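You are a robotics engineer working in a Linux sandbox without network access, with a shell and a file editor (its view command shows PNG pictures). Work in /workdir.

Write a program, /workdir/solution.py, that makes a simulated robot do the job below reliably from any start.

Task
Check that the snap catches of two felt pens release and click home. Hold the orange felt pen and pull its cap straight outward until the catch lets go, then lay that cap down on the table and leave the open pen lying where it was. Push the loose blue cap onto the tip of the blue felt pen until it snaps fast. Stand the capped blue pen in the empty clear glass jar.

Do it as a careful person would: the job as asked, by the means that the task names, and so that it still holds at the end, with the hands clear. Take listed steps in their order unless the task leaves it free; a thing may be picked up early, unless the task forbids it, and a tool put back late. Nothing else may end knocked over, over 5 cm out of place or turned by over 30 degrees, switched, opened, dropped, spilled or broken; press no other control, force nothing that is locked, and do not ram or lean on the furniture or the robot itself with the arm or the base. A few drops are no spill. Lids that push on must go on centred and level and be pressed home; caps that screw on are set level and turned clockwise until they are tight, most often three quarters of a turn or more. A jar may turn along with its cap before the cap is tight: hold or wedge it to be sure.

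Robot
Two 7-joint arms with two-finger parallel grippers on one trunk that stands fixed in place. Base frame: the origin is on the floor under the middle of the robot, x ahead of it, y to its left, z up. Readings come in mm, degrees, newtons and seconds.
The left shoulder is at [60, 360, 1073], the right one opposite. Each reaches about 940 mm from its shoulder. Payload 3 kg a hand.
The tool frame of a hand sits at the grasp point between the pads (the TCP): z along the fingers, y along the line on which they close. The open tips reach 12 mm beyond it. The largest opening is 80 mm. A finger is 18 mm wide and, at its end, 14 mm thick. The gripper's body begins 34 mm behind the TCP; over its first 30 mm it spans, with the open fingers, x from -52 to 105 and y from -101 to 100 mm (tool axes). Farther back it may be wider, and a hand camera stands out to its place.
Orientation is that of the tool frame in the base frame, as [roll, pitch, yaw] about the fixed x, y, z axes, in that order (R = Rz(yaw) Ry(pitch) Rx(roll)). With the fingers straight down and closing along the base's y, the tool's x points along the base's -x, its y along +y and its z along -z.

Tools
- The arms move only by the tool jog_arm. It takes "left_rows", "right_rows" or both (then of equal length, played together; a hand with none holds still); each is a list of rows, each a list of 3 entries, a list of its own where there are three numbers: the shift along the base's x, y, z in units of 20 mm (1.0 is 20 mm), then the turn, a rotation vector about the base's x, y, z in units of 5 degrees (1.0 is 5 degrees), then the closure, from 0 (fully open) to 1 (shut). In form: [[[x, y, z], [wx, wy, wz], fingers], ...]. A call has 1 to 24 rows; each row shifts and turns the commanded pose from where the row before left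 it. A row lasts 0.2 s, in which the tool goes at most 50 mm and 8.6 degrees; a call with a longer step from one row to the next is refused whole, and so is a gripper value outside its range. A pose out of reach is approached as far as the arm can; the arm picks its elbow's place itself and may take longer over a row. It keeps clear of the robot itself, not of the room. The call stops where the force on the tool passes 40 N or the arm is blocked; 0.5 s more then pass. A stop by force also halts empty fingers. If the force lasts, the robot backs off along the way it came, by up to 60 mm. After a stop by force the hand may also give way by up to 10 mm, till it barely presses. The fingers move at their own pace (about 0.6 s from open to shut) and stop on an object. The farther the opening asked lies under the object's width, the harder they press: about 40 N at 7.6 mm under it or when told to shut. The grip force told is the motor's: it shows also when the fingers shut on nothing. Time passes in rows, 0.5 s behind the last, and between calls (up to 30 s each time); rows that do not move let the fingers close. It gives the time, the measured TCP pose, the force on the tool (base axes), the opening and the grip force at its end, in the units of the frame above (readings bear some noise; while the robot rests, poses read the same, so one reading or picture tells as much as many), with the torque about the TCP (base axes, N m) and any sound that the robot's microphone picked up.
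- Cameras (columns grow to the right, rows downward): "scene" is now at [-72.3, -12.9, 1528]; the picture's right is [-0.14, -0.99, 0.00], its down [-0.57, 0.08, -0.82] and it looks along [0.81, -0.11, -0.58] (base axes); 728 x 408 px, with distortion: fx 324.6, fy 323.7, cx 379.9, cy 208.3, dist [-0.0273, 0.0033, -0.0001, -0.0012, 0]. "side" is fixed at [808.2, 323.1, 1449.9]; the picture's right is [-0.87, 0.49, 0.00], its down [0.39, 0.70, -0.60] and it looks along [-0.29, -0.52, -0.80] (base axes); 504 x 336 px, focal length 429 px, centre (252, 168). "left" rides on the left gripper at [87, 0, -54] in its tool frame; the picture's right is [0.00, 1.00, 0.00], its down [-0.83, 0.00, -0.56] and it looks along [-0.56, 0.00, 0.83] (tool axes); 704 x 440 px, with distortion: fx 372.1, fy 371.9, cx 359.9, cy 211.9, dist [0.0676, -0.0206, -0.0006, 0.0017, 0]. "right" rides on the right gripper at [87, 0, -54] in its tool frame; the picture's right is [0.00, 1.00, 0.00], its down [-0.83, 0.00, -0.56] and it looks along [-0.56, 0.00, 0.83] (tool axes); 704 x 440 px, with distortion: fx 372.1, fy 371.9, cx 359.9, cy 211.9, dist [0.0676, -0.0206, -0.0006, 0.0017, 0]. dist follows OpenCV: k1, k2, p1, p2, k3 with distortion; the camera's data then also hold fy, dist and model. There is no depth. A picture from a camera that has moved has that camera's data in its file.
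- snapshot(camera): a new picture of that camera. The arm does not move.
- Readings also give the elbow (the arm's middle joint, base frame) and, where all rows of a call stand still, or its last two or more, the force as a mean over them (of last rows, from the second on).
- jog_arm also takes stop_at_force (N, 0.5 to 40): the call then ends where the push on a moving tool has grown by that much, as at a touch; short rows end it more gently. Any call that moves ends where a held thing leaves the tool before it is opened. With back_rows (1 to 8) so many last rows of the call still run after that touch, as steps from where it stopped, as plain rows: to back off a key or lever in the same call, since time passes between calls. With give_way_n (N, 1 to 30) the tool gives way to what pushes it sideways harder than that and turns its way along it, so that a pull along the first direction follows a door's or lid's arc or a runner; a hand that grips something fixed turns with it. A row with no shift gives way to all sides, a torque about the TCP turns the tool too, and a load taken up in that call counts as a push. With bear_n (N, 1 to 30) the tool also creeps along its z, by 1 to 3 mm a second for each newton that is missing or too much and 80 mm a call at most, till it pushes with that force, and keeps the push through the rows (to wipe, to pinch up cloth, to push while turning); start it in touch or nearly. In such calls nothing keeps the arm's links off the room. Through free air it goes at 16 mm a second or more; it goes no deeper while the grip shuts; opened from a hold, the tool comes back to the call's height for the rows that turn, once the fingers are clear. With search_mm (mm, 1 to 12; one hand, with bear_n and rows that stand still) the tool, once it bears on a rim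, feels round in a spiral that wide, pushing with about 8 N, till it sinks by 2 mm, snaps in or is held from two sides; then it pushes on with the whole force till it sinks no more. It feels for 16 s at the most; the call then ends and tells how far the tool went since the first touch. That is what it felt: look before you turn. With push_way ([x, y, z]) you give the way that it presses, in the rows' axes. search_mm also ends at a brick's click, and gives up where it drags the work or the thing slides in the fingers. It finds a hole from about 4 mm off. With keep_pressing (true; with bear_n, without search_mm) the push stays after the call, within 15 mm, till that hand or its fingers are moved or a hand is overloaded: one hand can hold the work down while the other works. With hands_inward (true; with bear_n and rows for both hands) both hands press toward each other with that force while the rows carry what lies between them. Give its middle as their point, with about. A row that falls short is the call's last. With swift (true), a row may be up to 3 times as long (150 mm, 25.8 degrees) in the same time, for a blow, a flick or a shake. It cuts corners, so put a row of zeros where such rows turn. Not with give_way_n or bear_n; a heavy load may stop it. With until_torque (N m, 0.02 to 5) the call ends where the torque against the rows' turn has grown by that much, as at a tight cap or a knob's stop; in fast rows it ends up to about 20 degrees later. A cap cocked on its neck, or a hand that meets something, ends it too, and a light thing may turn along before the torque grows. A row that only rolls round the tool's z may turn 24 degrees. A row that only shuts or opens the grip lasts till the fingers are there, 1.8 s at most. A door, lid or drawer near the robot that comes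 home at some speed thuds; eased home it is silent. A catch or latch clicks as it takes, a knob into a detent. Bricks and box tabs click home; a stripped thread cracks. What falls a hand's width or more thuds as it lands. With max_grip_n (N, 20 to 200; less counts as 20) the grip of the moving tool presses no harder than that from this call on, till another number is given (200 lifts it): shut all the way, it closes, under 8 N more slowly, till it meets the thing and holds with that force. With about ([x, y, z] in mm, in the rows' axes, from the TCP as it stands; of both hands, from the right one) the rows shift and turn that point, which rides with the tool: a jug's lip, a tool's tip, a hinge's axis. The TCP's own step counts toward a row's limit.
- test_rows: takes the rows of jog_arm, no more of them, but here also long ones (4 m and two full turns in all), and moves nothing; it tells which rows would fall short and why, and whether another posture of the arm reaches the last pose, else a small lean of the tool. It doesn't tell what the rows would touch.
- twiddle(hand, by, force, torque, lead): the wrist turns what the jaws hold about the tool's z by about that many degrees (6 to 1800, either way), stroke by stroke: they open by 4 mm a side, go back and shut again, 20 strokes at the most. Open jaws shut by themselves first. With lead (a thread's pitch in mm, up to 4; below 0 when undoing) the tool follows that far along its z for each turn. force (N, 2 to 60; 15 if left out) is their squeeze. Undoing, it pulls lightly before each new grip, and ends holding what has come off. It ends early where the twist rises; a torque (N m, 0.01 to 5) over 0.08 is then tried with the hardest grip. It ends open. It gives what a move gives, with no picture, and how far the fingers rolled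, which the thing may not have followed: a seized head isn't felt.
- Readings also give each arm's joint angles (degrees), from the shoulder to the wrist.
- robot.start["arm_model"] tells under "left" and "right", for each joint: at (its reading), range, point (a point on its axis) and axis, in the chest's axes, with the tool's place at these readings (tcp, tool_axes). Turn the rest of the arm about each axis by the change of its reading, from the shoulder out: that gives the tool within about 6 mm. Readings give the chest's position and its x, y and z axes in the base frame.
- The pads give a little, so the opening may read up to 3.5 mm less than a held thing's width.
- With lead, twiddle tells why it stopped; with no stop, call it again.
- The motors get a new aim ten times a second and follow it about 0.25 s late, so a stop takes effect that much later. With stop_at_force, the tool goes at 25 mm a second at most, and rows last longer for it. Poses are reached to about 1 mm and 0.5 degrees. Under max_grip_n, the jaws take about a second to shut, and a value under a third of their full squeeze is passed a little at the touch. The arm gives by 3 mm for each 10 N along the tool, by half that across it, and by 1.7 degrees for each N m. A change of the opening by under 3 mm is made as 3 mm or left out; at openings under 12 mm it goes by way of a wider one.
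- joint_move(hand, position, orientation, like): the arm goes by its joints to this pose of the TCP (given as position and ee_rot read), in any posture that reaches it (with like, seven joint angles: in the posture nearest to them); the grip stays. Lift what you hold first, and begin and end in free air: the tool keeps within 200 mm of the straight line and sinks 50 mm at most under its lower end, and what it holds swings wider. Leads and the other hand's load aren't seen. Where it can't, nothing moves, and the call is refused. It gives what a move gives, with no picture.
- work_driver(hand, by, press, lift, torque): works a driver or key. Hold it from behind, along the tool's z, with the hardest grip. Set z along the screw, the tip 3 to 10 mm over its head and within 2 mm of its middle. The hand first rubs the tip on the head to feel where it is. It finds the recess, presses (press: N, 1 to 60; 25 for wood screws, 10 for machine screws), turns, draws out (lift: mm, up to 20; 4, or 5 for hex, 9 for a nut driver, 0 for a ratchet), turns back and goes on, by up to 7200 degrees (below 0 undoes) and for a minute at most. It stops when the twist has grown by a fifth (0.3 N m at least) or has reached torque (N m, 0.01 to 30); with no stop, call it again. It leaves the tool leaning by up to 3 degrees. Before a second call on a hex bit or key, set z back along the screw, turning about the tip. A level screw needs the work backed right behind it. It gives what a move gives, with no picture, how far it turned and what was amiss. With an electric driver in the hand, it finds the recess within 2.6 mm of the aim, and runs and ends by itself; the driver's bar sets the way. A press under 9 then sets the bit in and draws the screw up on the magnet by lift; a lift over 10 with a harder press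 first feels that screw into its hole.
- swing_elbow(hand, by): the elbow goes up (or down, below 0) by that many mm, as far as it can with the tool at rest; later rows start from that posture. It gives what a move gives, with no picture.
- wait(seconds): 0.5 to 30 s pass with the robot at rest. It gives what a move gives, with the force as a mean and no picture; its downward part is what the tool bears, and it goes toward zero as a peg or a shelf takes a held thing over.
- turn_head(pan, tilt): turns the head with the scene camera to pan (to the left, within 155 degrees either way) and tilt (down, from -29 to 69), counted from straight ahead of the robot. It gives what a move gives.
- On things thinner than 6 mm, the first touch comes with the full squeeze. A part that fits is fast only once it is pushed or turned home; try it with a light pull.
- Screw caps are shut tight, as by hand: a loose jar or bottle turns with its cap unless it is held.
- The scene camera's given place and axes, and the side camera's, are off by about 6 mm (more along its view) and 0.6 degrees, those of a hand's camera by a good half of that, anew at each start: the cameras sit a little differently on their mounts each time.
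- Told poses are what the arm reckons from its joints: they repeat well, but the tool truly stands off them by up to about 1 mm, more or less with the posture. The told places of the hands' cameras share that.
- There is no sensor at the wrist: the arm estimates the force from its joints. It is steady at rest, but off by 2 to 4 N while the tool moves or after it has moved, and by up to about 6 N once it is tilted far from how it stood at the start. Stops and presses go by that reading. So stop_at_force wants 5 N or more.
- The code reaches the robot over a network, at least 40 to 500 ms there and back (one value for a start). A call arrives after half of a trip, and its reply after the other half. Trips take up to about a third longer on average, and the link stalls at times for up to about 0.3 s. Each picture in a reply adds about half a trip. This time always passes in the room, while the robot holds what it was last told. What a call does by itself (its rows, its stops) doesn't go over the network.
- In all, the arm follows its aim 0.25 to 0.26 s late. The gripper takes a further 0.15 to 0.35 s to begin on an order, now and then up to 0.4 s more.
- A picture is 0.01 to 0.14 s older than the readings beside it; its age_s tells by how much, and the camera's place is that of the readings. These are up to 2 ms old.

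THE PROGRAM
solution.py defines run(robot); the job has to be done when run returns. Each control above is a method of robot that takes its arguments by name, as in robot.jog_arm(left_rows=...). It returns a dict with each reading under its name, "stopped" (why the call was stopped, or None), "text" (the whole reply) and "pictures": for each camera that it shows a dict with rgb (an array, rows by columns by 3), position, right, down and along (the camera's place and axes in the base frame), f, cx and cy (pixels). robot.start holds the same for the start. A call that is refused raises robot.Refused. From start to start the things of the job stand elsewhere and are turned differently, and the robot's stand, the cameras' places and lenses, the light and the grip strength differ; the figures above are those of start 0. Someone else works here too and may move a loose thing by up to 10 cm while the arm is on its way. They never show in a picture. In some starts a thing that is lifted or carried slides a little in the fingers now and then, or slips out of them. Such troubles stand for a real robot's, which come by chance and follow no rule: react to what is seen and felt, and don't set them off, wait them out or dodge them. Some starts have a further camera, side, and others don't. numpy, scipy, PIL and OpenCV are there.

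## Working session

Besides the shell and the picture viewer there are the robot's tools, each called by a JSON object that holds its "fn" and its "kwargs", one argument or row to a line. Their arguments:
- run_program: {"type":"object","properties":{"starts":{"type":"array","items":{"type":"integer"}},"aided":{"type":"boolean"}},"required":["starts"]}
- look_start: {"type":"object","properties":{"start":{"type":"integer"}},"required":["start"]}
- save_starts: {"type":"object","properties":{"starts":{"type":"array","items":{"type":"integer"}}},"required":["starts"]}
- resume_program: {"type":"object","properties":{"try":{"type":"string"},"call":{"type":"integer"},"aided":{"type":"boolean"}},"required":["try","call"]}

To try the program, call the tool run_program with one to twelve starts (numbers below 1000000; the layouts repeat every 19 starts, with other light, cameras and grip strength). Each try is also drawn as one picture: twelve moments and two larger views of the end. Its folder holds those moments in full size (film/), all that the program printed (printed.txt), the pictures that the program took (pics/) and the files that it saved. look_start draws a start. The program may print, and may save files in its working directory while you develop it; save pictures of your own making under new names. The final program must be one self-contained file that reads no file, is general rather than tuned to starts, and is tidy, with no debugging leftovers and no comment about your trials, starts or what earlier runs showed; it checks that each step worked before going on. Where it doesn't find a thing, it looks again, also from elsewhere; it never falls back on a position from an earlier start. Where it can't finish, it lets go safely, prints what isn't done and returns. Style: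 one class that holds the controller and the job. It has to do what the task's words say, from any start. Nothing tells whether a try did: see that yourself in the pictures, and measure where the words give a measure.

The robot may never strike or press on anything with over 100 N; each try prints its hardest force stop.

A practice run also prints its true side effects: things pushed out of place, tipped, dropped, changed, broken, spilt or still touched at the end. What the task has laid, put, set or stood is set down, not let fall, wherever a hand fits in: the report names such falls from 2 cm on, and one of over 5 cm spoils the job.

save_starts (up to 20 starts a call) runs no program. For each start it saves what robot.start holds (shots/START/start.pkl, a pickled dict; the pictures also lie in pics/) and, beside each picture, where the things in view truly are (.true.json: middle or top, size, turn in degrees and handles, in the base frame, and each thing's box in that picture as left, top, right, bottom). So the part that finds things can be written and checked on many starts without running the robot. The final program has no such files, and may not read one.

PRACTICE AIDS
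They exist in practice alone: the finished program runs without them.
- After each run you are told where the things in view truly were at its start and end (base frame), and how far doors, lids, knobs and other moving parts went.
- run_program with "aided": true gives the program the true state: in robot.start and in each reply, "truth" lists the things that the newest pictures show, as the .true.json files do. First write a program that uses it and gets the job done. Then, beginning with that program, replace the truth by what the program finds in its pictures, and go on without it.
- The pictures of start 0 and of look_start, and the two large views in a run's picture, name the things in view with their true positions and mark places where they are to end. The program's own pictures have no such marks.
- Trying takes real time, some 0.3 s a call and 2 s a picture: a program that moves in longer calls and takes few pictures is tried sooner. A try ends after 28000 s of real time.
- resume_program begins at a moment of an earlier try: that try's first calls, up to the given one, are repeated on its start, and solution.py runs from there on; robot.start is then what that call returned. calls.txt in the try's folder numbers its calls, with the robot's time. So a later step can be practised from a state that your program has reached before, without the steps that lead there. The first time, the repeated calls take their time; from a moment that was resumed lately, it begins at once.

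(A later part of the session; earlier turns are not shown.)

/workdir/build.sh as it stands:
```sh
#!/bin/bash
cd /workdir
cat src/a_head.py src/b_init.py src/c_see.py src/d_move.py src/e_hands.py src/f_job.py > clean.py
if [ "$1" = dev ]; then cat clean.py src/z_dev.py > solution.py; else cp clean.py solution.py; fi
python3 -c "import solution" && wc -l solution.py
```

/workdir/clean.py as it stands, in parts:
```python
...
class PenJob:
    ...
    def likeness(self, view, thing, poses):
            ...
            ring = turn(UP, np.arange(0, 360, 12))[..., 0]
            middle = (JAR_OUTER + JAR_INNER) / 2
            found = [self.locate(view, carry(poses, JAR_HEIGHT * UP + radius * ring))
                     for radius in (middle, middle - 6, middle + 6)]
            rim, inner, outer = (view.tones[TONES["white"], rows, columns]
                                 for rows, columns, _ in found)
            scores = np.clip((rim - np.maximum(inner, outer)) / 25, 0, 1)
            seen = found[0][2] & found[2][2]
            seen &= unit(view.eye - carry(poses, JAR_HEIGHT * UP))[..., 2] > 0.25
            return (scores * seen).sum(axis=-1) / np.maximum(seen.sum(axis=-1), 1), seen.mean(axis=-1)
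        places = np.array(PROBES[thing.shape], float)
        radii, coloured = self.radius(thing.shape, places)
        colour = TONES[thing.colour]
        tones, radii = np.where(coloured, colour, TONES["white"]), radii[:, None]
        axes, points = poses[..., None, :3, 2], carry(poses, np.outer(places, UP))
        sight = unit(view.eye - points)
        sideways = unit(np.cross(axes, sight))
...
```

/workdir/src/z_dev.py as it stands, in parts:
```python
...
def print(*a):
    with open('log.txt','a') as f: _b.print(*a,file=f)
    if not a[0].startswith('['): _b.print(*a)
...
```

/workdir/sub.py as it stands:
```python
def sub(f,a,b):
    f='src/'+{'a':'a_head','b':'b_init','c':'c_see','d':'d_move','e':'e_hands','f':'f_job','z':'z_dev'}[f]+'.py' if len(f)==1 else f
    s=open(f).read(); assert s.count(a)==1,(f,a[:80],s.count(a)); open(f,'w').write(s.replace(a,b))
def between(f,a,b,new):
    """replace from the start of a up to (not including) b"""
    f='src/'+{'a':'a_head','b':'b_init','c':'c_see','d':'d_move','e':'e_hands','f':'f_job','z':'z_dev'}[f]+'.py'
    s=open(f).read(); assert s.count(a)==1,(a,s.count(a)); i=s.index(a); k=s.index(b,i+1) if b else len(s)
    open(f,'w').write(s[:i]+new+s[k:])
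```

```bash
cd /workdir && python3 - <<'E'
from sub import *
sub('c','[..., 2] > 0.25','[..., 2] > 0.42')
E
./build.sh dev; cat > summ.py <<'E'
import sys,glob,re
for run in sorted(sum((glob.glob(f'runs/{a}') for a in sys.argv[1:]),[]),key=lambda r:(r[:8],int(r.split('start')[1]))):
    try: L=open(run+'/log.txt').read().splitlines()
    except: continue
    ev=[l.split('>> ')[1].split()[0] for l in L if '>> ' in l]
    F=[max(abs(float(x)) for x in re.findall(r'-?\d+\.\d+',l.split('shift')[1])[1:]) for l in L if '   shift' in l]
    print(run[5:],'L',int(run.split('start')[1])%19,'tests',sum('   test' in l for l in L),{k:ev.count(k) for k in ('regrip','hand_over','unload','disentangle') if k in ev},'maxF',max(F or [0]),'cpu',re.findall(r'cpu *(\d+)',' '.join(L))[-1])
E
```

```text
1481 solution.py
```

{"fn": "run_program", "kwargs": {
  "starts": [13,16,19,20,21,22,23,24,25,26,32,35],
  "aided": true
}}

```text
start 13: the program ran to its end; ended at 180 s after 136 calls; force stops 0; side effects: none; picture: runs/011_start13/film.png
truly, at the start (base frame, mm): felt pen middle [666.0, 146.0, 727.0], turned -90.0 degrees; felt pen middle [666.0, -150.0, 727.0], turned -90.0 degrees; water jar top [705.0, 42.0, 724.0], turned 72.0 degrees; felt pen lid middle [615.0, 144.0, 728.0], turned -90.0 degrees; felt pen lid middle [650.0, -80.0, 739.0], turned -90.0 degrees; water jar middle [705.0, 42.0, 762.0], turned 72.0 degrees; spin art machine on-off key middle [863.0, -371.0, 755.0], slid to -0.0 (shut 0.0, open 4.0); blank plywood gift tag middle [880.0, 168.0, 721.0], turned -90.0 degrees; scratch art board middle [892.0, 340.0, 721.0], turned -90.0 degrees; wooden disc middle [896.0, -152.0, 722.0], turned -90.0 degrees
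truly, at the end (base frame, mm): felt pen middle [665.0, 149.0, 727.0], turned -86.0 degrees; felt pen middle [707.0, 45.0, 788.0], turned -151.0 degrees; water jar top [705.0, 42.0, 724.0], turned 72.0 degrees; felt pen lid middle [707.0, 45.0, 840.0], turned -126.0 degrees; water jar middle [705.0, 42.0, 762.0], turned 72.0 degrees; felt pen lid middle [609.0, 6.0, 728.0], turned 90.0 degrees; blank plywood gift tag middle [880.0, 168.0, 721.0], turned -90.0 degrees; wooden disc middle [896.0, -152.0, 722.0], turned -90.0 degrees; spin art machine on-off key middle [863.0, -371.0, 755.0], slid to -0.0 (shut 0.0, open 4.0)
truly, parts that move: spin art machine on-off key slides from 0 (shut) to 4 (open) mm: -0 at the start, -0 to -0 on the way, -0 at the end; spin art machine turntable turns from 0 (shut) to 360 (open) degrees: 0 at the start, 0 to 0 on the way, 0 at the end; glue gun on-off key slides from 0 (shut) to 4 (open) mm: -0 at the start, -0 to -0 on the way, -0 at the end
Setback: the left hand found no way to a free place.
The job is done.

start 16: the program ran to its end; ended at 184 s after 127 calls; force stops 0; side effects: none; picture: runs/011_start16/film.png
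truly, at the start (base frame, mm): felt pen middle [716.0, 146.0, 727.0], turned -90.0 degrees; felt pen middle [716.0, -150.0, 727.0], turned -90.0 degrees; water jar top [689.0, -5.0, 724.0], turned 16.0 degrees; felt pen lid middle [665.0, 144.0, 728.0], turned -90.0 degrees; felt pen lid middle [700.0, -80.0, 739.0], turned -90.0 degrees; water jar middle [689.0, -5.0, 762.0], turned 16.0 degrees; spin art machine on-off key middle [913.0, -371.0, 755.0], slid to -0.0 (shut 0.0, open 4.0); wooden disc middle [946.0, -152.0, 722.0], turned -90.0 degrees; blank plywood gift tag middle [930.0, 168.0, 721.0], turned -90.0 degrees; scratch art board middle [942.0, 340.0, 721.0], turned -90.0 degrees
truly, at the end (base frame, mm): felt pen middle [714.0, 149.0, 727.0], turned -87.0 degrees; felt pen middle [690.0, -2.0, 788.0], turned -150.0 degrees; water jar top [689.0, -5.0, 724.0], turned 16.0 degrees; felt pen lid middle [690.0, -2.0, 840.0], turned 116.0 degrees; felt pen lid middle [655.0, 87.0, 728.0], turned -120.0 degrees; water jar middle [689.0, -5.0, 762.0], turned 16.0 degrees; blank plywood gift tag middle [930.0, 168.0, 721.0], turned -90.0 degrees; wooden disc middle [946.0, -152.0, 722.0], turned -90.0 degrees; spin art machine on-off key middle [913.0, -371.0, 755.0], slid to -0.0 (shut 0.0, open 4.0)
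truly, parts that move: spin art machine on-off key slides from 0 (shut) to 4 (open) mm: -0 at the start, -0 to -0 on the way, -0 at the end; glue gun on-off key slides from 0 (shut) to 4 (open) mm: -0 at the start, -0 to -0 on the way, -0 at the end; spin art machine turntable turns from 0 (shut) to 360 (open) degrees: 0 at the start, 0 to 0 on the way, 0 at the end; spin art machine paint arm turns from 0 (shut) to 90 (open) degrees: 0 at the start, 0 to 0 on the way, 0 at the end; glue gun trigger slides from 0 (shut) to 8 (open) mm: -0 at the start, -0 to -0 on the way, -0 at the end
The job is done.

start 19: the program ran to its end; ended at 150 s after 129 calls; force stops 0; side effects: none; picture: runs/011_start19/film.png
truly, at the start (base frame, mm): felt pen middle [666.0, 97.0, 727.0], turned -90.0 degrees; felt pen middle [666.0, -200.0, 727.0], turned -90.0 degrees; water jar top [740.0, -109.0, 724.0], turned -16.0 degrees; felt pen lid middle [615.0, 94.0, 728.0], turned -90.0 degrees; felt pen lid middle [650.0, -130.0, 739.0], turned -90.0 degrees; blank plywood gift tag middle [880.0, 118.0, 721.0], turned -90.0 degrees; water jar middle [740.0, -109.0, 762.0], turned -16.0 degrees; scratch art board middle [892.0, 290.0, 721.0], turned -90.0 degrees; wooden stylus middle [952.0, 290.0, 724.0], turned -90.0 degrees; ink pad middle [972.0, 118.0, 726.0], turned -90.0 degrees; craft stick frame middle [920.0, -50.0, 722.0], turned -90.0 degrees; fish picture disc middle [940.0, 390.0, 721.0], turned -90.0 degrees; clay slug middle [1020.0, 198.0, 735.0], turned -90.0 degrees; clay slug middle [1020.0, 250.0, 735.0], turned -90.0 degrees
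truly, at the end (base frame, mm): felt pen middle [666.0, 97.0, 727.0], turned -87.0 degrees; felt pen middle [739.0, -105.0, 788.0], turned -90.0 degrees; water jar top [740.0, -109.0, 724.0], turned -16.0 degrees; felt pen lid middle [739.0, -105.0, 840.0], turned -106.0 degrees; water jar middle [740.0, -109.0, 762.0], turned -16.0 degrees; felt pen lid middle [667.0, 15.0, 728.0], turned 0.0 degrees; blank plywood gift tag middle [880.0, 118.0, 721.0], turned -90.0 degrees; wooden disc middle [896.0, -202.0, 722.0], turned -90.0 degrees
truly, parts that move: glue gun on-off key slides from 0 (shut) to 4 (open) mm: -0 at the start, -0 to -0 on the way, -0 at the end; spin art machine turntable turns from 0 (shut) to 360 (open) degrees: 0 at the start, 0 to 0 on the way, 0 at the end; spin art machine on-off key slides from 0 (shut) to 4 (open) mm: -0 at the start, -0 to -0 on the way, -0 at the end; glue gun trigger slides from 0 (shut) to 8 (open) mm: -0 at the start, -0 to -0 on the way, -0 at the end; spin art machine paint arm turns from 0 (shut) to 90 (open) degrees: 0 at the start, 0 to 0 on the way, 0 at the end
The job is done.

start 20: the program ran to its end; ended at 233 s after 168 calls; force stops 0; side effects: none; picture: runs/011_start20/film.png
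truly, at the start (base frame, mm): felt pen middle [716.0, 147.0, 727.0], turned -90.0 degrees; felt pen middle [716.0, -150.0, 727.0], turned -90.0 degrees; water jar top [743.0, 218.0, 724.0], turned 79.0 degrees; water jar middle [743.0, 218.0, 762.0], turned 79.0 degrees; felt pen lid middle [700.0, -80.0, 739.0], turned -90.0 degrees; felt pen lid middle [665.0, 144.0, 728.0], turned -90.0 degrees; spin art machine on-off key middle [913.0, -371.0, 755.0], slid to -0.0 (shut 0.0, open 4.0); wooden disc middle [946.0, -152.0, 722.0], turned -90.0 degrees; scratch art board middle [942.0, 340.0, 721.0], turned -90.0 degrees
truly, at the end (base frame, mm): felt pen middle [705.0, 145.0, 727.0], turned -87.0 degrees; felt pen middle [745.0, 221.0, 788.0], turned -164.0 degrees; water jar top [743.0, 218.0, 724.0], turned 79.0 degrees; felt pen lid middle [745.0, 221.0, 840.0], turned -136.0 degrees; felt pen lid middle [721.0, 86.0, 728.0], turned 121.0 degrees; water jar middle [743.0, 218.0, 762.0], turned 79.0 degrees; blank plywood gift tag middle [930.0, 168.0, 721.0], turned -90.0 degrees; wooden disc middle [946.0, -152.0, 722.0], turned -90.0 degrees; spin art machine on-off key middle [913.0, -371.0, 755.0], slid to -0.0 (shut 0.0, open 4.0)
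truly, parts that move: spin art machine on-off key slides from 0 (shut) to 4 (open) mm: -0 at the start, -0 to -0 on the way, -0 at the end; spin art machine turntable turns from 0 (shut) to 360 (open) degrees: 0 at the start, 0 to 0 on the way, 0 at the end; glue gun on-off key slides from 0 (shut) to 4 (open) mm: -0 at the start, -0 to -0 on the way, -0 at the end; glue gun trigger slides from 0 (shut) to 8 (open) mm: -0 at the start, -0 to -0 on the way, -0 at the end; spin art machine paint arm turns from 0 (shut) to 90 (open) degrees: 0 at the start, 0 to 0 on the way, 0 at the end
Setback: the blue cap slipped out of the left hand.
The job is done.

start 21: the program ran to its end; ended at 203 s after 487 calls; force stops 0; side effects: felt pen was pushed out of place; picture: runs/011_start21/film.png
truly, at the start (base frame, mm): felt pen middle [316.0, 146.0, 727.0], turned -90.0 degrees; felt pen middle [316.0, -150.0, 727.0], turned -90.0 degrees; water jar top [468.0, 64.0, 724.0], turned -171.0 degrees; rechargeable cell middle [635.0, -239.0, 768.0], turned -90.0 degrees; scratch art board middle [542.0, 340.0, 721.0], turned -90.0 degrees; glue gun trigger middle [675.0, -26.0, 812.0], slid to -0.0 (shut 0.0, open 8.0); wooden stylus middle [602.0, 340.0, 724.0], turned -90.0 degrees; blank plywood gift tag middle [530.0, 168.0, 721.0], turned -90.0 degrees; clay slug middle [670.0, 300.0, 735.0], turned -90.0 degrees; glue stick lid middle [742.0, 324.0, 796.0], turned -147.0 degrees; clay slug middle [670.0, 248.0, 735.0], turned -90.0 degrees; ink pad middle [622.0, 168.0, 726.0], turned -90.0 degrees; glue gun middle [675.0, -7.0, 796.0], turned -90.0 degrees; wooden disc middle [646.0, -152.0, 722.0], turned -90.0 degrees; spin art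 machine turntable middle [635.0, -365.0, 758.0], turned to 0.0 degrees (shut 0.0, open 360.0); rubber stamp middle [690.0, 196.0, 752.0], turned -90.0 degrees
truly, at the end (base frame, mm): felt pen middle [403.0, 333.0, 727.0], turned -90.0 degrees; felt pen middle [316.0, -150.0, 727.0], turned -90.0 degrees; water jar top [468.0, 64.0, 724.0], turned -171.0 degrees; spin art machine on-off key middle [513.0, -371.0, 755.0], slid to -0.0 (shut 0.0, open 4.0); scratch art board middle [542.0, 340.0, 721.0], turned -90.0 degrees; wooden stylus middle [602.0, 340.0, 724.0], turned -90.0 degrees; blank plywood gift tag middle [530.0, 168.0, 721.0], turned -90.0 degrees; rechargeable cell middle [635.0, -239.0, 768.0], turned -90.0 degrees; spin art machine turntable middle [635.0, -365.0, 758.0], turned to 0.0 degrees (shut 0.0, open 360.0); spin art machine middle [617.0, -356.0, 769.0], turned -90.0 degrees; wooden disc middle [546.0, -152.0, 722.0], turned -90.0 degrees; clay slug middle [670.0, 300.0, 735.0], turned -90.0 degrees; water jar middle [468.0, 64.0, 762.0], turned -171.0 degrees; clay slug middle [670.0, 248.0, 735.0], turned -90.0 degrees; ink pad middle [622.0, 168.0, 726.0], turned -90.0 degrees; felt pen lid middle [300.0, -80.0, 739.0], turned -90.0 degrees
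truly, parts that move: glue gun trigger slides from 0 (shut) to 8 (open) mm: -0 at the start, -0 to -0 on the way, -0 at the end; spin art machine turntable turns from 0 (shut) to 360 (open) degrees: 0 at the start, 0 to 0 on the way, 0 at the end; glue gun on-off key slides from 0 (shut) to 4 (open) mm: -0 at the start, -0 to -0 on the way, -0 at the end; spin art machine red paint pump slides from 0 (shut) to 4 (open) mm: -0 at the start, -0 to -0 on the way, -0 at the end; spin art machine blue paint pump slides from 0 (shut) to 4 (open) mm: -0 at the start, -0 to -0 on the way, -0 at the end; spin art machine paint arm turns from 0 (shut) to 90 (open) degrees: 0 at the start, 0 to 0 on the way, 0 at the end; spin art machine on-off key slides from 0 (shut) to 4 (open) mm: -0 at the start, -0 to -0 on the way, -0 at the end
Setback: the left hand found no way to a free place.
Setback: the left hand found no way to a free place.
Setback: the left hand found no way to a free place.
Setback: the left hand found no way to set the orange pen down.
Setback: the left hand found no way to set the orange pen down.
Setback: the left hand found no way to set the orange pen down.
Setback: the left hand found no way to set the orange pen down.
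Not done: laying the orange pen back; snapping the blue cap on; standing the blue pen in the jar.

start 22: the program ran to its end; ended at 238 s after 165 calls; force stops 0; side effects: none; picture: runs/011_start22/film.png
truly, at the start (base frame, mm): felt pen middle [716.0, 97.0, 727.0], turned -90.0 degrees; felt pen middle [716.0, -200.0, 727.0], turned -90.0 degrees; water jar top [845.0, -199.0, 724.0], turned -135.0 degrees; felt pen lid middle [665.0, 94.0, 728.0], turned -90.0 degrees; felt pen lid middle [700.0, -130.0, 739.0], turned -90.0 degrees; water jar middle [845.0, -199.0, 762.0], turned -135.0 degrees; spin art machine on-off key middle [913.0, -421.0, 755.0], slid to -0.0 (shut 0.0, open 4.0); blank plywood gift tag middle [930.0, 118.0, 721.0], turned -90.0 degrees
truly, at the end (base frame, mm): felt pen middle [714.0, 98.0, 727.0], turned -87.0 degrees; felt pen middle [840.0, -199.0, 788.0], turned 27.0 degrees; water jar top [845.0, -199.0, 724.0], turned -135.0 degrees; felt pen lid middle [840.0, -199.0, 840.0], turned -92.0 degrees; water jar middle [845.0, -199.0, 762.0], turned -135.0 degrees; felt pen lid middle [687.0, 1.0, 728.0], turned 150.0 degrees; blank plywood gift tag middle [930.0, 118.0, 721.0], turned -90.0 degrees; wooden disc middle [946.0, -202.0, 722.0], turned -90.0 degrees; scratch art board middle [942.0, 290.0, 721.0], turned -90.0 degrees; spin art machine on-off key middle [913.0, -421.0, 755.0], slid to -0.0 (shut 0.0, open 4.0); rechargeable cell middle [1035.0, -289.0, 768.0], turned -90.0 degrees; craft stick frame middle [970.0, -50.0, 722.0], turned -90.0 degrees; wooden stylus middle [1002.0, 290.0, 724.0], turned -90.0 degrees; ink pad middle [1022.0, 118.0, 726.0], turned -90.0 degrees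; glue gun trigger middle [1075.0, -75.0, 812.0], slid to -0.0 (shut 0.0, open 8.0); wooden disc middle [1046.0, -202.0, 722.0], turned -90.0 degrees
truly, parts that move: spin art machine on-off key slides from 0 (shut) to 4 (open) mm: -0 at the start, -0 to -0 on the way, -0 at the end; glue gun on-off key slides from 0 (shut) to 4 (open) mm: -0 at the start, -0 to -0 on the way, -0 at the end; spin art machine turntable turns from 0 (shut) to 360 (open) degrees: 0 at the start, 0 to 0 on the way, 0 at the end; glue gun trigger slides from 0 (shut) to 8 (open) mm: -0 at the start, -0 to -0 on the way, -0 at the end
The job is done.

start 23: the program ran to its end; ended at 218 s after 164 calls; force stops 0; side effects: none; picture: runs/011_start23/film.png
truly, at the start (base frame, mm): felt pen middle [716.0, 97.0, 727.0], turned -90.0 degrees; felt pen middle [716.0, -200.0, 727.0], turned -90.0 degrees; water jar top [832.0, -90.0, 724.0], turned 62.0 degrees; felt pen lid middle [665.0, 94.0, 728.0], turned -90.0 degrees; felt pen lid middle [700.0, -130.0, 739.0], turned -90.0 degrees; blank plywood gift tag middle [930.0, 118.0, 721.0], turned -90.0 degrees; scratch art board middle [942.0, 290.0, 721.0], turned -90.0 degrees; water jar middle [832.0, -90.0, 762.0], turned 62.0 degrees; wooden stylus middle [1002.0, 290.0, 724.0], turned -90.0 degrees; ink pad middle [1022.0, 118.0, 726.0], turned -90.0 degrees
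truly, at the end (base frame, mm): felt pen middle [713.0, 97.0, 727.0], turned -87.0 degrees; felt pen middle [826.0, -85.0, 788.0], turned -116.0 degrees; water jar top [832.0, -90.0, 724.0], turned 62.0 degrees; felt pen lid middle [825.0, -85.0, 840.0], turned 178.0 degrees; felt pen lid middle [696.0, -6.0, 728.0], turned -30.0 degrees; water jar middle [832.0, -90.0, 762.0], turned 62.0 degrees; blank plywood gift tag middle [930.0, 118.0, 721.0], turned -90.0 degrees; wooden disc middle [946.0, -202.0, 722.0], turned -90.0 degrees
truly, parts that move: spin art machine on-off key slides from 0 (shut) to 4 (open) mm: -0 at the start, -0 to -0 on the way, -0 at the end; glue gun trigger slides from 0 (shut) to 8 (open) mm: -0 at the start, -0 to -0 on the way, -0 at the end; glue gun on-off key slides from 0 (shut) to 4 (open) mm: -0 at the start, -0 to -0 on the way, -0 at the end; spin art machine paint arm turns from 0 (shut) to 90 (open) degrees: 0 at the start, 0 to 0 on the way, 0 at the end; spin art machine turntable turns from 0 (shut) to 360 (open) degrees: 0 at the start, 0 to 0 on the way, 0 at the end
Setback: the blue cap slipped out of the left hand.
The job is done.

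start 24: the program ran to its end; ended at 145 s after 135 calls; force stops 0; side effects: none; picture: runs/011_start24/film.png
truly, at the start (base frame, mm): felt pen middle [716.0, 146.0, 727.0], turned -90.0 degrees; felt pen middle [716.0, -150.0, 727.0], turned -90.0 degrees; water jar top [822.0, 60.0, 724.0], turned -42.0 degrees; felt pen lid middle [665.0, 144.0, 728.0], turned -90.0 degrees; felt pen lid middle [700.0, -80.0, 739.0], turned -90.0 degrees; water jar middle [822.0, 60.0, 762.0], turned -42.0 degrees; scratch art board middle [942.0, 340.0, 721.0], turned -90.0 degrees; blank plywood gift tag middle [930.0, 168.0, 721.0], turned -90.0 degrees; wooden stylus middle [1002.0, 340.0, 724.0], turned -90.0 degrees
truly, at the end (base frame, mm): felt pen middle [715.0, 145.0, 727.0], turned -87.0 degrees; felt pen middle [819.0, 62.0, 788.0], turned -48.0 degrees; water jar top [822.0, 60.0, 724.0], turned -42.0 degrees; felt pen lid middle [819.0, 62.0, 839.0], turned -47.0 degrees; water jar middle [822.0, 60.0, 762.0], turned -42.0 degrees; felt pen lid middle [697.0, -14.0, 728.0], turned -30.0 degrees; spin art machine on-off key middle [913.0, -371.0, 755.0], slid to -0.0 (shut 0.0, open 4.0); blank plywood gift tag middle [930.0, 168.0, 721.0], turned -90.0 degrees; wooden disc middle [946.0, -152.0, 722.0], turned -90.0 degrees; scratch art board middle [942.0, 340.0, 721.0], turned -90.0 degrees; rechargeable cell middle [1035.0, -239.0, 768.0], turned -90.0 degrees; ink pad middle [1022.0, 168.0, 726.0], turned -90.0 degrees; craft stick frame middle [970.0, 0.0, 722.0], turned -90.0 degrees
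truly, parts that move: glue gun trigger slides from 0 (shut) to 8 (open) mm: -0 at the start, -0 to -0 on the way, -0 at the end; glue gun on-off key slides from 0 (shut) to 4 (open) mm: -0 at the start, -0 to -0 on the way, -0 at the end; spin art machine on-off key slides from 0 (shut) to 4 (open) mm: -0 at the start, -0 to -0 on the way, -0 at the end; spin art machine turntable turns from 0 (shut) to 360 (open) degrees: 0 at the start, 0 to 0 on the way, 0 at the end
The job is done.

start 25: the program ran to its end; ended at 147 s after 128 calls; force stops 0; side effects: none; picture: runs/011_start25/film.png
truly, at the start (base frame, mm): felt pen middle [716.0, 146.0, 727.0], turned -90.0 degrees; felt pen middle [716.0, -150.0, 727.0], turned -90.0 degrees; water jar top [814.0, 17.0, 724.0], turned -39.0 degrees; felt pen lid middle [665.0, 144.0, 728.0], turned -90.0 degrees; felt pen lid middle [700.0, -80.0, 739.0], turned -90.0 degrees; water jar middle [814.0, 17.0, 762.0], turned -39.0 degrees; blank plywood gift tag middle [930.0, 168.0, 721.0], turned -90.0 degrees; scratch art board middle [942.0, 340.0, 721.0], turned -90.0 degrees
truly, at the end (base frame, mm): felt pen middle [715.0, 146.0, 727.0], turned -87.0 degrees; felt pen middle [811.0, 19.0, 788.0], turned -74.0 degrees; water jar top [814.0, 17.0, 724.0], turned -39.0 degrees; felt pen lid middle [812.0, 19.0, 840.0], turned -77.0 degrees; felt pen lid middle [697.0, -16.0, 728.0], turned 59.0 degrees; water jar middle [814.0, 17.0, 762.0], turned -39.0 degrees; blank plywood gift tag middle [930.0, 168.0, 721.0], turned -90.0 degrees; wooden disc middle [946.0, -152.0, 722.0], turned -90.0 degrees
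truly, parts that move: spin art machine on-off key slides from 0 (shut) to 4 (open) mm: -0 at the start, -0 to -0 on the way, -0 at the end; glue gun on-off key slides from 0 (shut) to 4 (open) mm: -0 at the start, -0 to -0 on the way, -0 at the end; glue gun trigger slides from 0 (shut) to 8 (open) mm: -0 at the start, -0 to -0 on the way, -0 at the end; spin art machine turntable turns from 0 (shut) to 360 (open) degrees: 0 at the start, 0 to 0 on the way, 0 at the end
The job is done.

start 26: the program ran to its end; ended at 163 s after 129 calls; force stops 0; side effects: none; picture: runs/011_start26/film.png
truly, at the start (base frame, mm): felt pen middle [716.0, 146.0, 727.0], turned -90.0 degrees; felt pen middle [716.0, -150.0, 727.0], turned -90.0 degrees; water jar top [772.0, -63.0, 724.0], turned 65.0 degrees; felt pen lid middle [665.0, 144.0, 728.0], turned -90.0 degrees; felt pen lid middle [700.0, -80.0, 739.0], turned -90.0 degrees; water jar middle [772.0, -63.0, 762.0], turned 65.0 degrees; blank plywood gift tag middle [930.0, 168.0, 721.0], turned -90.0 degrees
truly, at the end (base frame, mm): felt pen middle [714.0, 148.0, 727.0], turned -87.0 degrees; felt pen middle [771.0, -61.0, 788.0], turned -110.0 degrees; water jar top [772.0, -63.0, 724.0], turned 65.0 degrees; felt pen lid middle [771.0, -61.0, 840.0], turned -110.0 degrees; water jar middle [772.0, -63.0, 762.0], turned 65.0 degrees; felt pen lid middle [682.0, 26.0, 728.0], turned -2.0 degrees; blank plywood gift tag middle [930.0, 168.0, 721.0], turned -90.0 degrees; wooden disc middle [946.0, -152.0, 722.0], turned -90.0 degrees; spin art machine on-off key middle [913.0, -371.0, 755.0], slid to -0.0 (shut 0.0, open 4.0)
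truly, parts that move: spin art machine on-off key slides from 0 (shut) to 4 (open) mm: -0 at the start, -0 to -0 on the way, -0 at the end; glue gun on-off key slides from 0 (shut) to 4 (open) mm: -0 at the start, -0 to -0 on the way, -0 at the end; spin art machine turntable turns from 0 (shut) to 360 (open) degrees: 0 at the start, 0 to 0 on the way, 0 at the end; glue gun trigger slides from 0 (shut) to 8 (open) mm: -0 at the start, -0 to -0 on the way, -0 at the end
The job is done.

start 32: the program ran to its end; ended at 155 s after 130 calls; force stops 0; side effects: none; picture: runs/011_start32/film.png
truly, at the start (base frame, mm): felt pen middle [666.0, 146.0, 727.0], turned -90.0 degrees; felt pen middle [666.0, -150.0, 727.0], turned -90.0 degrees; water jar top [705.0, 42.0, 724.0], turned 72.0 degrees; felt pen lid middle [615.0, 144.0, 728.0], turned -90.0 degrees; felt pen lid middle [650.0, -80.0, 739.0], turned -90.0 degrees; water jar middle [705.0, 42.0, 762.0], turned 72.0 degrees
truly, at the end (base frame, mm): felt pen middle [666.0, 147.0, 727.0], turned -87.0 degrees; felt pen middle [707.0, 44.0, 788.0], turned -150.0 degrees; water jar top [705.0, 42.0, 724.0], turned 72.0 degrees; felt pen lid middle [707.0, 44.0, 840.0], turned -125.0 degrees; felt pen lid middle [609.0, -12.0, 728.0], turned 90.0 degrees; water jar middle [705.0, 42.0, 762.0], turned 72.0 degrees; blank plywood gift tag middle [880.0, 168.0, 721.0], turned -90.0 degrees; wooden disc middle [896.0, -152.0, 722.0], turned -90.0 degrees
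truly, parts that move: spin art machine on-off key slides from 0 (shut) to 4 (open) mm: -0 at the start, -0 to -0 on the way, -0 at the end; spin art machine turntable turns from 0 (shut) to 360 (open) degrees: 0 at the start, 0 to 0 on the way, 0 at the end; glue gun on-off key slides from 0 (shut) to 4 (open) mm: -0 at the start, -0 to -0 on the way, -0 at the end; spin art machine paint arm turns from 0 (shut) to 90 (open) degrees: 0 at the start, 0 to 0 on the way, 0 at the end
The job is done.

start 35: the program ran to its end; ended at 198 s after 153 calls; force stops 1, the hardest at 40 N; side effects: none; picture: runs/011_start35/film.png
truly, at the start (base frame, mm): felt pen middle [716.0, 146.0, 727.0], turned -90.0 degrees; felt pen middle [716.0, -150.0, 727.0], turned -90.0 degrees; water jar top [689.0, -5.0, 724.0], turned 16.0 degrees; felt pen lid middle [665.0, 144.0, 728.0], turned -90.0 degrees; water jar middle [689.0, -5.0, 762.0], turned 16.0 degrees; felt pen lid middle [700.0, -80.0, 739.0], turned -90.0 degrees; spin art machine on-off key middle [913.0, -371.0, 755.0], slid to -0.0 (shut 0.0, open 4.0)
truly, at the end (base frame, mm): felt pen middle [716.0, 146.0, 727.0], turned -87.0 degrees; felt pen middle [690.0, -5.0, 788.0], turned -135.0 degrees; water jar top [689.0, -5.0, 724.0], turned 16.0 degrees; felt pen lid middle [690.0, -5.0, 840.0], turned 122.0 degrees; felt pen lid middle [655.0, 84.0, 728.0], turned -121.0 degrees; water jar middle [689.0, -5.0, 762.0], turned 16.0 degrees; wooden disc middle [946.0, -152.0, 722.0], turned -90.0 degrees; blank plywood gift tag middle [930.0, 168.0, 721.0], turned -90.0 degrees; spin art machine on-off key middle [913.0, -371.0, 755.0], slid to -0.0 (shut 0.0, open 4.0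)
truly, parts that move: spin art machine on-off key slides from 0 (shut) to 4 (open) mm: -0 at the start, -0 to -0 on the way, -0 at the end; glue gun on-off key slides from 0 (shut) to 4 (open) mm: -0 at the start, -0 to -0 on the way, -0 at the end; spin art machine turntable turns from 0 (shut) to 360 (open) degrees: 0 at the start, 0 to 0 on the way, 0 at the end; glue gun trigger slides from 0 (shut) to 8 (open) mm: -0 at the start, -0 to -0 on the way, -0 at the end; spin art machine paint arm turns from 0 (shut) to 90 (open) degrees: 0 at the start, 0 to 0 on the way, 0 at the end
Setback: the left arm stopped: stopped in row 1 (left hand): the force on the tool passed its limit at 40 N (the readings are from after the stop); the commanded pose is now the measured one.
The job is done.
```

```bash
cd /workdir && python3 summ.py '011*'; grep -v "   test\|there\|inspect\|detect\|sight" runs/011_start21/log.txt | cut -c1-215 | head -40; grep "   test" runs/011_start21/log.txt | cut -c1-190 | awk 'NR<=4 || NR%60==0'; echo; grep -B12 -A8 Setback runs/011_start35/log.txt | cut -c1-200; echo;  grep -B7 -A7 Setback runs/011_start13/log.txt | cut -c1-215
```

```text
011_start13 L 13 tests 0 {'disentangle': 1} maxF 16.3 cpu 16
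011_start16 L 16 tests 0 {} maxF 13.0 cpu 15
011_start19 L 0 tests 0 {} maxF 15.2 cpu 19
011_start20 L 1 tests 0 {'regrip': 1} maxF 12.5 cpu 23
011_start21 L 2 tests 378 {'unload': 2, 'disentangle': 7} maxF 2.5 cpu 52
011_start22 L 3 tests 0 {'regrip': 1} maxF 16.7 cpu 18
011_start23 L 4 tests 0 {'hand_over': 1} maxF 13.5 cpu 20
011_start24 L 5 tests 0 {} maxF 15.6 cpu 15
011_start25 L 6 tests 0 {} maxF 20.2 cpu 15
011_start26 L 7 tests 0 {} maxF 15.6 cpu 15
011_start32 L 13 tests 0 {} maxF 14.1 cpu 15
011_start35 L 16 tests 0 {} maxF 15.7 cpu 18
[   0.0 #0 cpu    0] >> find_table
[  29.6 #6 cpu   27]    travel left to a free place cost 0.3 (min 0.3) [ 429.  170. 1058.] z [-0.42  0.   -0.91] x [-0.91 -0.    0.42] d 462 bend 125 q7 25 q [ 12  -8  10 127  10  84  19]
[  32.2 #10 cpu   28]    travel right to a free place cost 0.3 (min 0.3) [ 430. -170. 1059.] z [-0.42  0.   -0.91] x [-0.91  0.    0.42] d 462 bend 125 q7 25 q [ 13  -8   9 127  10  84  19]
[  32.2 #12 cpu   35] >> survey
[  41.4 #14 cpu   35]    travel left to a free place cost 4.8 (min 4.8) [272. 123. 970.] z [-0.    0.01 -1.  ] x [-1.   -0.01  0.  ] d 253 bend 100 q7 49 q [ 26 -36  26 166  20  49  34]
[  43.7 #17 cpu   35]    travel right to a free place cost 4.2 (min 4.2) [ 193. -120. 1056.] z [ 0.01 -0.   -1.  ] x [-1.    0.   -0.01] d 266 bend 124 q7 61 q [ 32 -58  27 164  24  73  40]
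[  43.7 #18 cpu   37] >> pull_cap_off
[  43.7 #18 cpu   37] >> pick left orange pen
[  50.0 #21 cpu   38]    travel left to the orange pen cost 3.6 (min 3.6) [350. 148. 832.] z [-0.17 -0.01 -0.98] x [-0.98 -0.05  0.17] d 302 bend 80 q7 34 q [ 14   3  21 158  11  28  28]
[  51.5 #24 cpu   38]    travel left to the orange pen cost 2.5 (min 2.5) [342. 148. 780.] z [-0.18 -0.01 -0.98] x [-0.98 -0.05  0.18] d 304 bend 71 q7 34 q [ 15  14  19 158   6  17  32]
[  56.2 #28 cpu   38]    seized left 12.4 34.4 off [-0.9  0.3 -0.1 -0.2 -0.4 -0. ]
[  57.6 #30 cpu   38] >> meet left
[  61.5 #32 cpu   39]    travel right to a free place cost 6.2 (min 6.2) [ 418. -366.  898.] z [-0.  0. -1.] x [-1.  0.  0.] d 272 bend 83 q7 -1 q [ -1 -13   0 164   0  30  -1]
[  66.2 #34 cpu   39]    travel left to meet the other cost 4.4 (min 4.4) [264. -78. 870.] z [ 0.64 -0.31 -0.7 ] x [0.57 0.81 0.16] d 313 bend 41 q7 -21 q [150  52 -80 153 -43 -18   4]
[  71.1 #37 cpu   39]    travel right to the orange pen cost 2.6 (min 2.6) [354. -49. 913.] z [-0.62  0.37 -0.69] x [-0.56 -0.82  0.07] d 402 bend 103 q7 -28 q [ 23   8   9 137  42  68 -50]
[  77.9 #44 cpu   40]    seized right 15.1 34.2 off [-0.4  0.1  0.3  0.1 -0.2  0.1]
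[  77.9 #45 cpu   40]    stopped None heard pop
[  81.9 #45 cpu   40]    shift 40.0 [-0.1, -0.4, 1.6] [-2.5, 1.6, 0.1]
[  83.1 #46 cpu   40] >> put_down right
Setback: the left hand found no way to a free place.
[  83.1 #76 cpu   42] >> recover
[  83.1 #76 cpu   42] >> disentangle left
[  93.4 #90 cpu   42]    travel left up from the table cost -2.0 (min -3.0) [ 258.  -77. 1000.] z [ 0.64 -0.31 -0.7 ] x [0.57 0.81 0.16] d 302 bend 58 q7 -37 q [ 137   14  -49  134  114  -33 -163]
[  93.4 #90 cpu   42] >> survey
[  93.4 #90 cpu   42] >> put_down right
Setback: the left hand found no way to a free place.
[  93.4 #120 cpu   43] >> recover
[  93.4 #120 cpu   43] >> disentangle left
[ 100.3 #134 cpu   43]    travel left up from the table cost -2.0 (min -3.0) [ 258.  -77. 1000.] z [ 0.64 -0.31 -0.7 ] x [0.57 0.81 0.16] d 302 bend 58 q7 -37 q [ 137   14  -49  134  114  -33 -162]
[ 100.3 #134 cpu   43] >> survey
[ 100.3 #134 cpu   43] >> put_down right
Setback: the left hand found no way to a free place.
[ 100.3 #164 cpu   45] >> recover
[ 100.3 #164 cpu   45] >> disentangle left
[ 107.4 #178 cpu   45]    travel left up from the table cost -2.0 (min -3.0) [258. -77. 998.] z [ 0.64 -0.31 -0.7 ] x [0.57 0.81 0.17] d 302 bend 58 q7 -37 q [ 137   14  -49  134  114  -33 -162]
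[ 107.4 #178 cpu   45] >> unload left
[ 107.4 #178 cpu   45] >> put_down left
[ 110.8 #180 cpu   46]    travel right to a free place cost 5.7 (min 5.7) [ 418. -289.  809.] z [ 0.    0.01 -1.  ] x [-1.  0. -0.] d 282 bend 65 q7 11 q [ 24   7 -11 162   8  11   5]
Setback: the left hand found no way to set the orange pen down.
[ 110.8 #210 cpu   46] >> recover
[  83.1 #47 cpu   41]    test ['left_rows'] left hand would fall short: row 2, 3, 4, 5, 6, 7 (row 2: joint 1, 6 at its end (1 is at the shoulder); short by 55.0 mm and 0.0 degrees; another p
[  83.1 #48 cpu   41]    test ['left_rows'] left hand would fall short: row 2, 3, 4, 5, 6, 7, 8 (row 2: joint 1, 6 at its end (1 is at the shoulder); short by 116.0 mm and 0.0 degrees; anoth
[  83.1 #49 cpu   41]    test ['left_rows'] left hand would fall short: row 2, 3, 4, 5, 6, 7, 8 (row 2: joint 1, 6 at its end (1 is at the shoulder); short by 226.0 mm and 0.0 degrees; anoth
[  83.1 #50 cpu   41]    test ['left_rows'] left hand would fall short: row 2, 3, 4, 5, 6 (row 2: joint 1, 6 at its end (1 is at the shoulder); short by 55.0 mm and 0.0 degrees; another post
[  93.4 #108 cpu   43]    test ['left_rows'] left hand would fall short: row 1, 2, 3, 4, 5, 6, 7, 8 (row 1: joint 1, 6 at its end (1 is at the shoulder); short by 19.0 mm and 0.0 degrees; an
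[ 100.3 #170 cpu   45]    test ['left_rows'] left hand would fall short: row 1, 2, 3, 4, 5 (row 1: joint 1, 6 at its end (1 is at the shoulder); short by 19.0 mm and 0.0 degrees; no clear po
[ 146.1 #253 cpu   47]    test ['left_rows'] left hand would fall short: row 2, 3, 4, 5 (row 2: joint 1, 5, 6 at its end (1 is at the shoulder); short by 170.0 mm and 9.0 degrees; another po
[ 162.6 #324 cpu   49]    test ['left_rows'] left hand would fall short: row 2, 3, 4, 5 (row 2: joint 1, 5, 6 at its end (1 is at the shoulder); short by 170.0 mm and 9.0 degrees; another po
[ 179.0 #395 cpu   51]    test ['left_rows'] left hand would fall short: row 2, 3, 4, 5 (row 2: joint 1, 5, 6 at its end (1 is at the shoulder); short by 170.0 mm and 9.0 degrees; another po
[ 190.5 #460 cpu   52]    test ['left_rows'] left hand would fall short: row 2, 3, 4, 5 (row 2: joint 1, 5, 6 at its end (1 is at the shoulder); short by 216.0 mm and 28.0 degrees; another p

[  80.1 #63 cpu    9]    there True blue pen at [ 717.2 -150.9  726.4] ax [-1.   -0.01 -0.  ] err [ 1.2 -0.9 -0.6] (felt pen tilt 90 own 90.0) table 719.4
[  82.0 #65 cpu    9]    travel right to the blue pen cost 1.8 (min 1.8) [ 740. -150.  778.] z [-0.01 -0.   -1.  ] x [-1.   -0.01  0.01] d 631 bend 69 q7 16 q [17 52  1 85 -1 44 17]
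[  82.0 #66 cpu   10]    there True blue pen at [ 717.4 -150.6  726.9] ax [-1.   -0.01 -0.  ] err [ 1.4 -0.6 -0.1] (felt pen tilt 90 own 90.0) table 719.4
[  87.3 #69 cpu   10]    seized right 12.5 28.6 off [ 0.   0.7 -0.3 -0.   0.2  0.3]
[  88.8 #71 cpu   10]    inspect right blue pen sup 0.80 change [-0.5 -0.4  1.4  0.  -1.3 -0.2] at [ 718.3 -151.   771.8] ax [-1.   -0.02 -0.02] err [ 2.3 -1.  -0.2] (felt pen tilt 90 own 91.2)
[  88.8 #71 cpu   10] >> pick left blue cap
[  92.1 #73 cpu   10]    travel right to a free place cost 0.0 (min 0.0) [ 704. -399.  809.] z [-0. -0. -1.] x [-1. -0.  0.] d 560 bend 71 q7 -3 q [ -2  38  -1 105   1  37  -4]
[  95.2 #75 cpu   10]    travel left to the blue cap cost 11.2 (min 11.2) [ 675. -105.  844.] z [ 0.24  0.24 -0.94] x [-0.66 -0.66 -0.34] d 678 bend 73 q7 93 q [ 49  57 -12  66 -11  57  93]
[  95.2 #76 cpu   10]    there True blue cap at [700.3 -80.4 739.2] ax [-0.  0.  1.] err [ 0.3 -0.4  0.2] (felt pen lid tilt 0 own 0.0) table 719.9
[  97.2 #78 cpu   10]    travel left to the blue cap cost 10.8 (min 10.8) [690. -91. 792.] z [ 0.24  0.24 -0.94] x [-0.67 -0.66 -0.34] d 683 bend 69 q7 93 q [ 47  63 -12  63 -11  53  93]
[  97.2 #79 cpu   10]    there True blue cap at [700.6 -80.2 739.4] ax [-0.  0.  1.] err [ 0.6 -0.2  0.4] (felt pen lid tilt 0 own 0.0) table 719.9
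[ 101.1 #82 cpu   10]    stopped stopped in row 1 (left hand): the force on the tool passed its limit at 40 N (the readings are from after the stop); the commanded pose is now the measured one heard N
Setback: the left arm stopped: stopped in row 1 (left hand): the force on the tool passed its limit at 40 N (the readings are from after the stop); the commanded pose is now the measured one.
[ 102.4 #82 cpu   10] >> recover
[ 102.4 #82 cpu   10]    let go left [699.7 -80.8 750.4] [-0.6, -0.9, 0.1] 
[ 104.6 #84 cpu   11] >> survey
[ 108.4 #86 cpu   11]    travel left to a free place cost 0.0 (min 0.0) [625. 139. 972.] z [ 0.01 -0.01 -1.  ] x [-1.    0.01 -0.01] d 528 bend 87 q7 21 q [ 25  16  -4 113   2  51  20]
[ 108.4 #87 cpu   11]    detect jar 1.0 at [686.2  -2.4 767. ] ax [-0.  0.  1.] err [-2.8  2.6  4.5]
[ 108.4 #87 cpu   11]    detect blue cap 0.35 at [1160.   184.8  730.2] ax [-0.98  0.2   0.  ] err [444.   38.8   3.2] (felt pen tilt 90 own 90.0)
[ 111.5 #89 cpu   11]    travel left to a free place cost 1.4 (min 1.4) [649. -72. 995.] z [-0.01  0.01 -1.  ] x [-1.   -0.    0.01] d 657 bend 87 q7 37 q [36 38  1 75 -1 68 37]
[ 111.5 #90 cpu   11]    detect blue cap 0.5 at [700.7 -80.2 739.7] ax [0. 0. 1.] err [-0.3 -0.2  0.7] (felt pen lid tilt 0 own 0.0)

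[  36.5 #30 cpu    7]    inspect left orange pen sup 0.82 change [ 0.  -0.1  0.   0.  -0.   0.1] at [633.1 -26.6 836.3] ax [-0.39  0.04  0.92] err [ 0.1  0.4 -0.7] (felt pen tilt 23 own 22.8)
[  36.5 #31 cpu    7]    sight right [-1.2 -1.3  1.6  0.2  0.5  0. ] at [631.7 -27.9 837.8] ax [-0.38  0.03  0.93] err [-1.3 -0.9  0.8] (felt pen tilt 23 own 22.3)
[  38.7 #33 cpu    8]    sight right [-0.9 -1.8  1.1  0.5  0.5  0.2] at [632.2 -28.7 837.5] ax [-0.38  0.03  0.93] err [-0.8 -1.7  0.5] (felt pen tilt 23 own 22.3)
[  43.7 #36 cpu    8]    seized right 14.8 38.1 off [ 0.3 -0.3 -0.2  0.4  0.4  0.3]
[  43.7 #37 cpu    8]    stopped None heard pop
[  47.6 #37 cpu    8]    shift 40.0 [-0.7, -1.1, 2.2] [-2.5, -0.5, -0.3]
[  48.6 #38 cpu    8] >> put_down right
Setback: the left hand found no way to a free place.
[  48.6 #38 cpu    9] >> recover
[  48.6 #38 cpu    9] >> disentangle left
[  54.5 #42 cpu    9]    travel left up from the table cost -3.0 (min -3.0) [ 606.  220. 1000.] z [-0.09 -0.92 -0.39] x [-0.45 -0.31  0.84] d 481 bend 96 q7 49 q [-48  24  48 119  54  67  26]
[  57.2 #43 cpu    9] >> survey
[  57.2 #43 cpu    9] >> put_down right
[  59.5 #45 cpu    9]    travel left to a free place cost 0.0 (min 0.0) [648. 277. 809.] z [ 0.01  0.   -1.  ] x [-1.   -0.   -0.01] d 508 bend 70 q7 8 q [ 10  31  -2 117   2  31   7]
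[  63.5 #47 cpu    9]    travel right to set the orange cap down cost 3.7 (min 3.7) [602. -14. 781.] z [ 0.34  0.   -0.94] x [0.94 0.   0.34] d 515 bend 48 q7 -136 q [  61   43  -25  115   18   10 -154]
```

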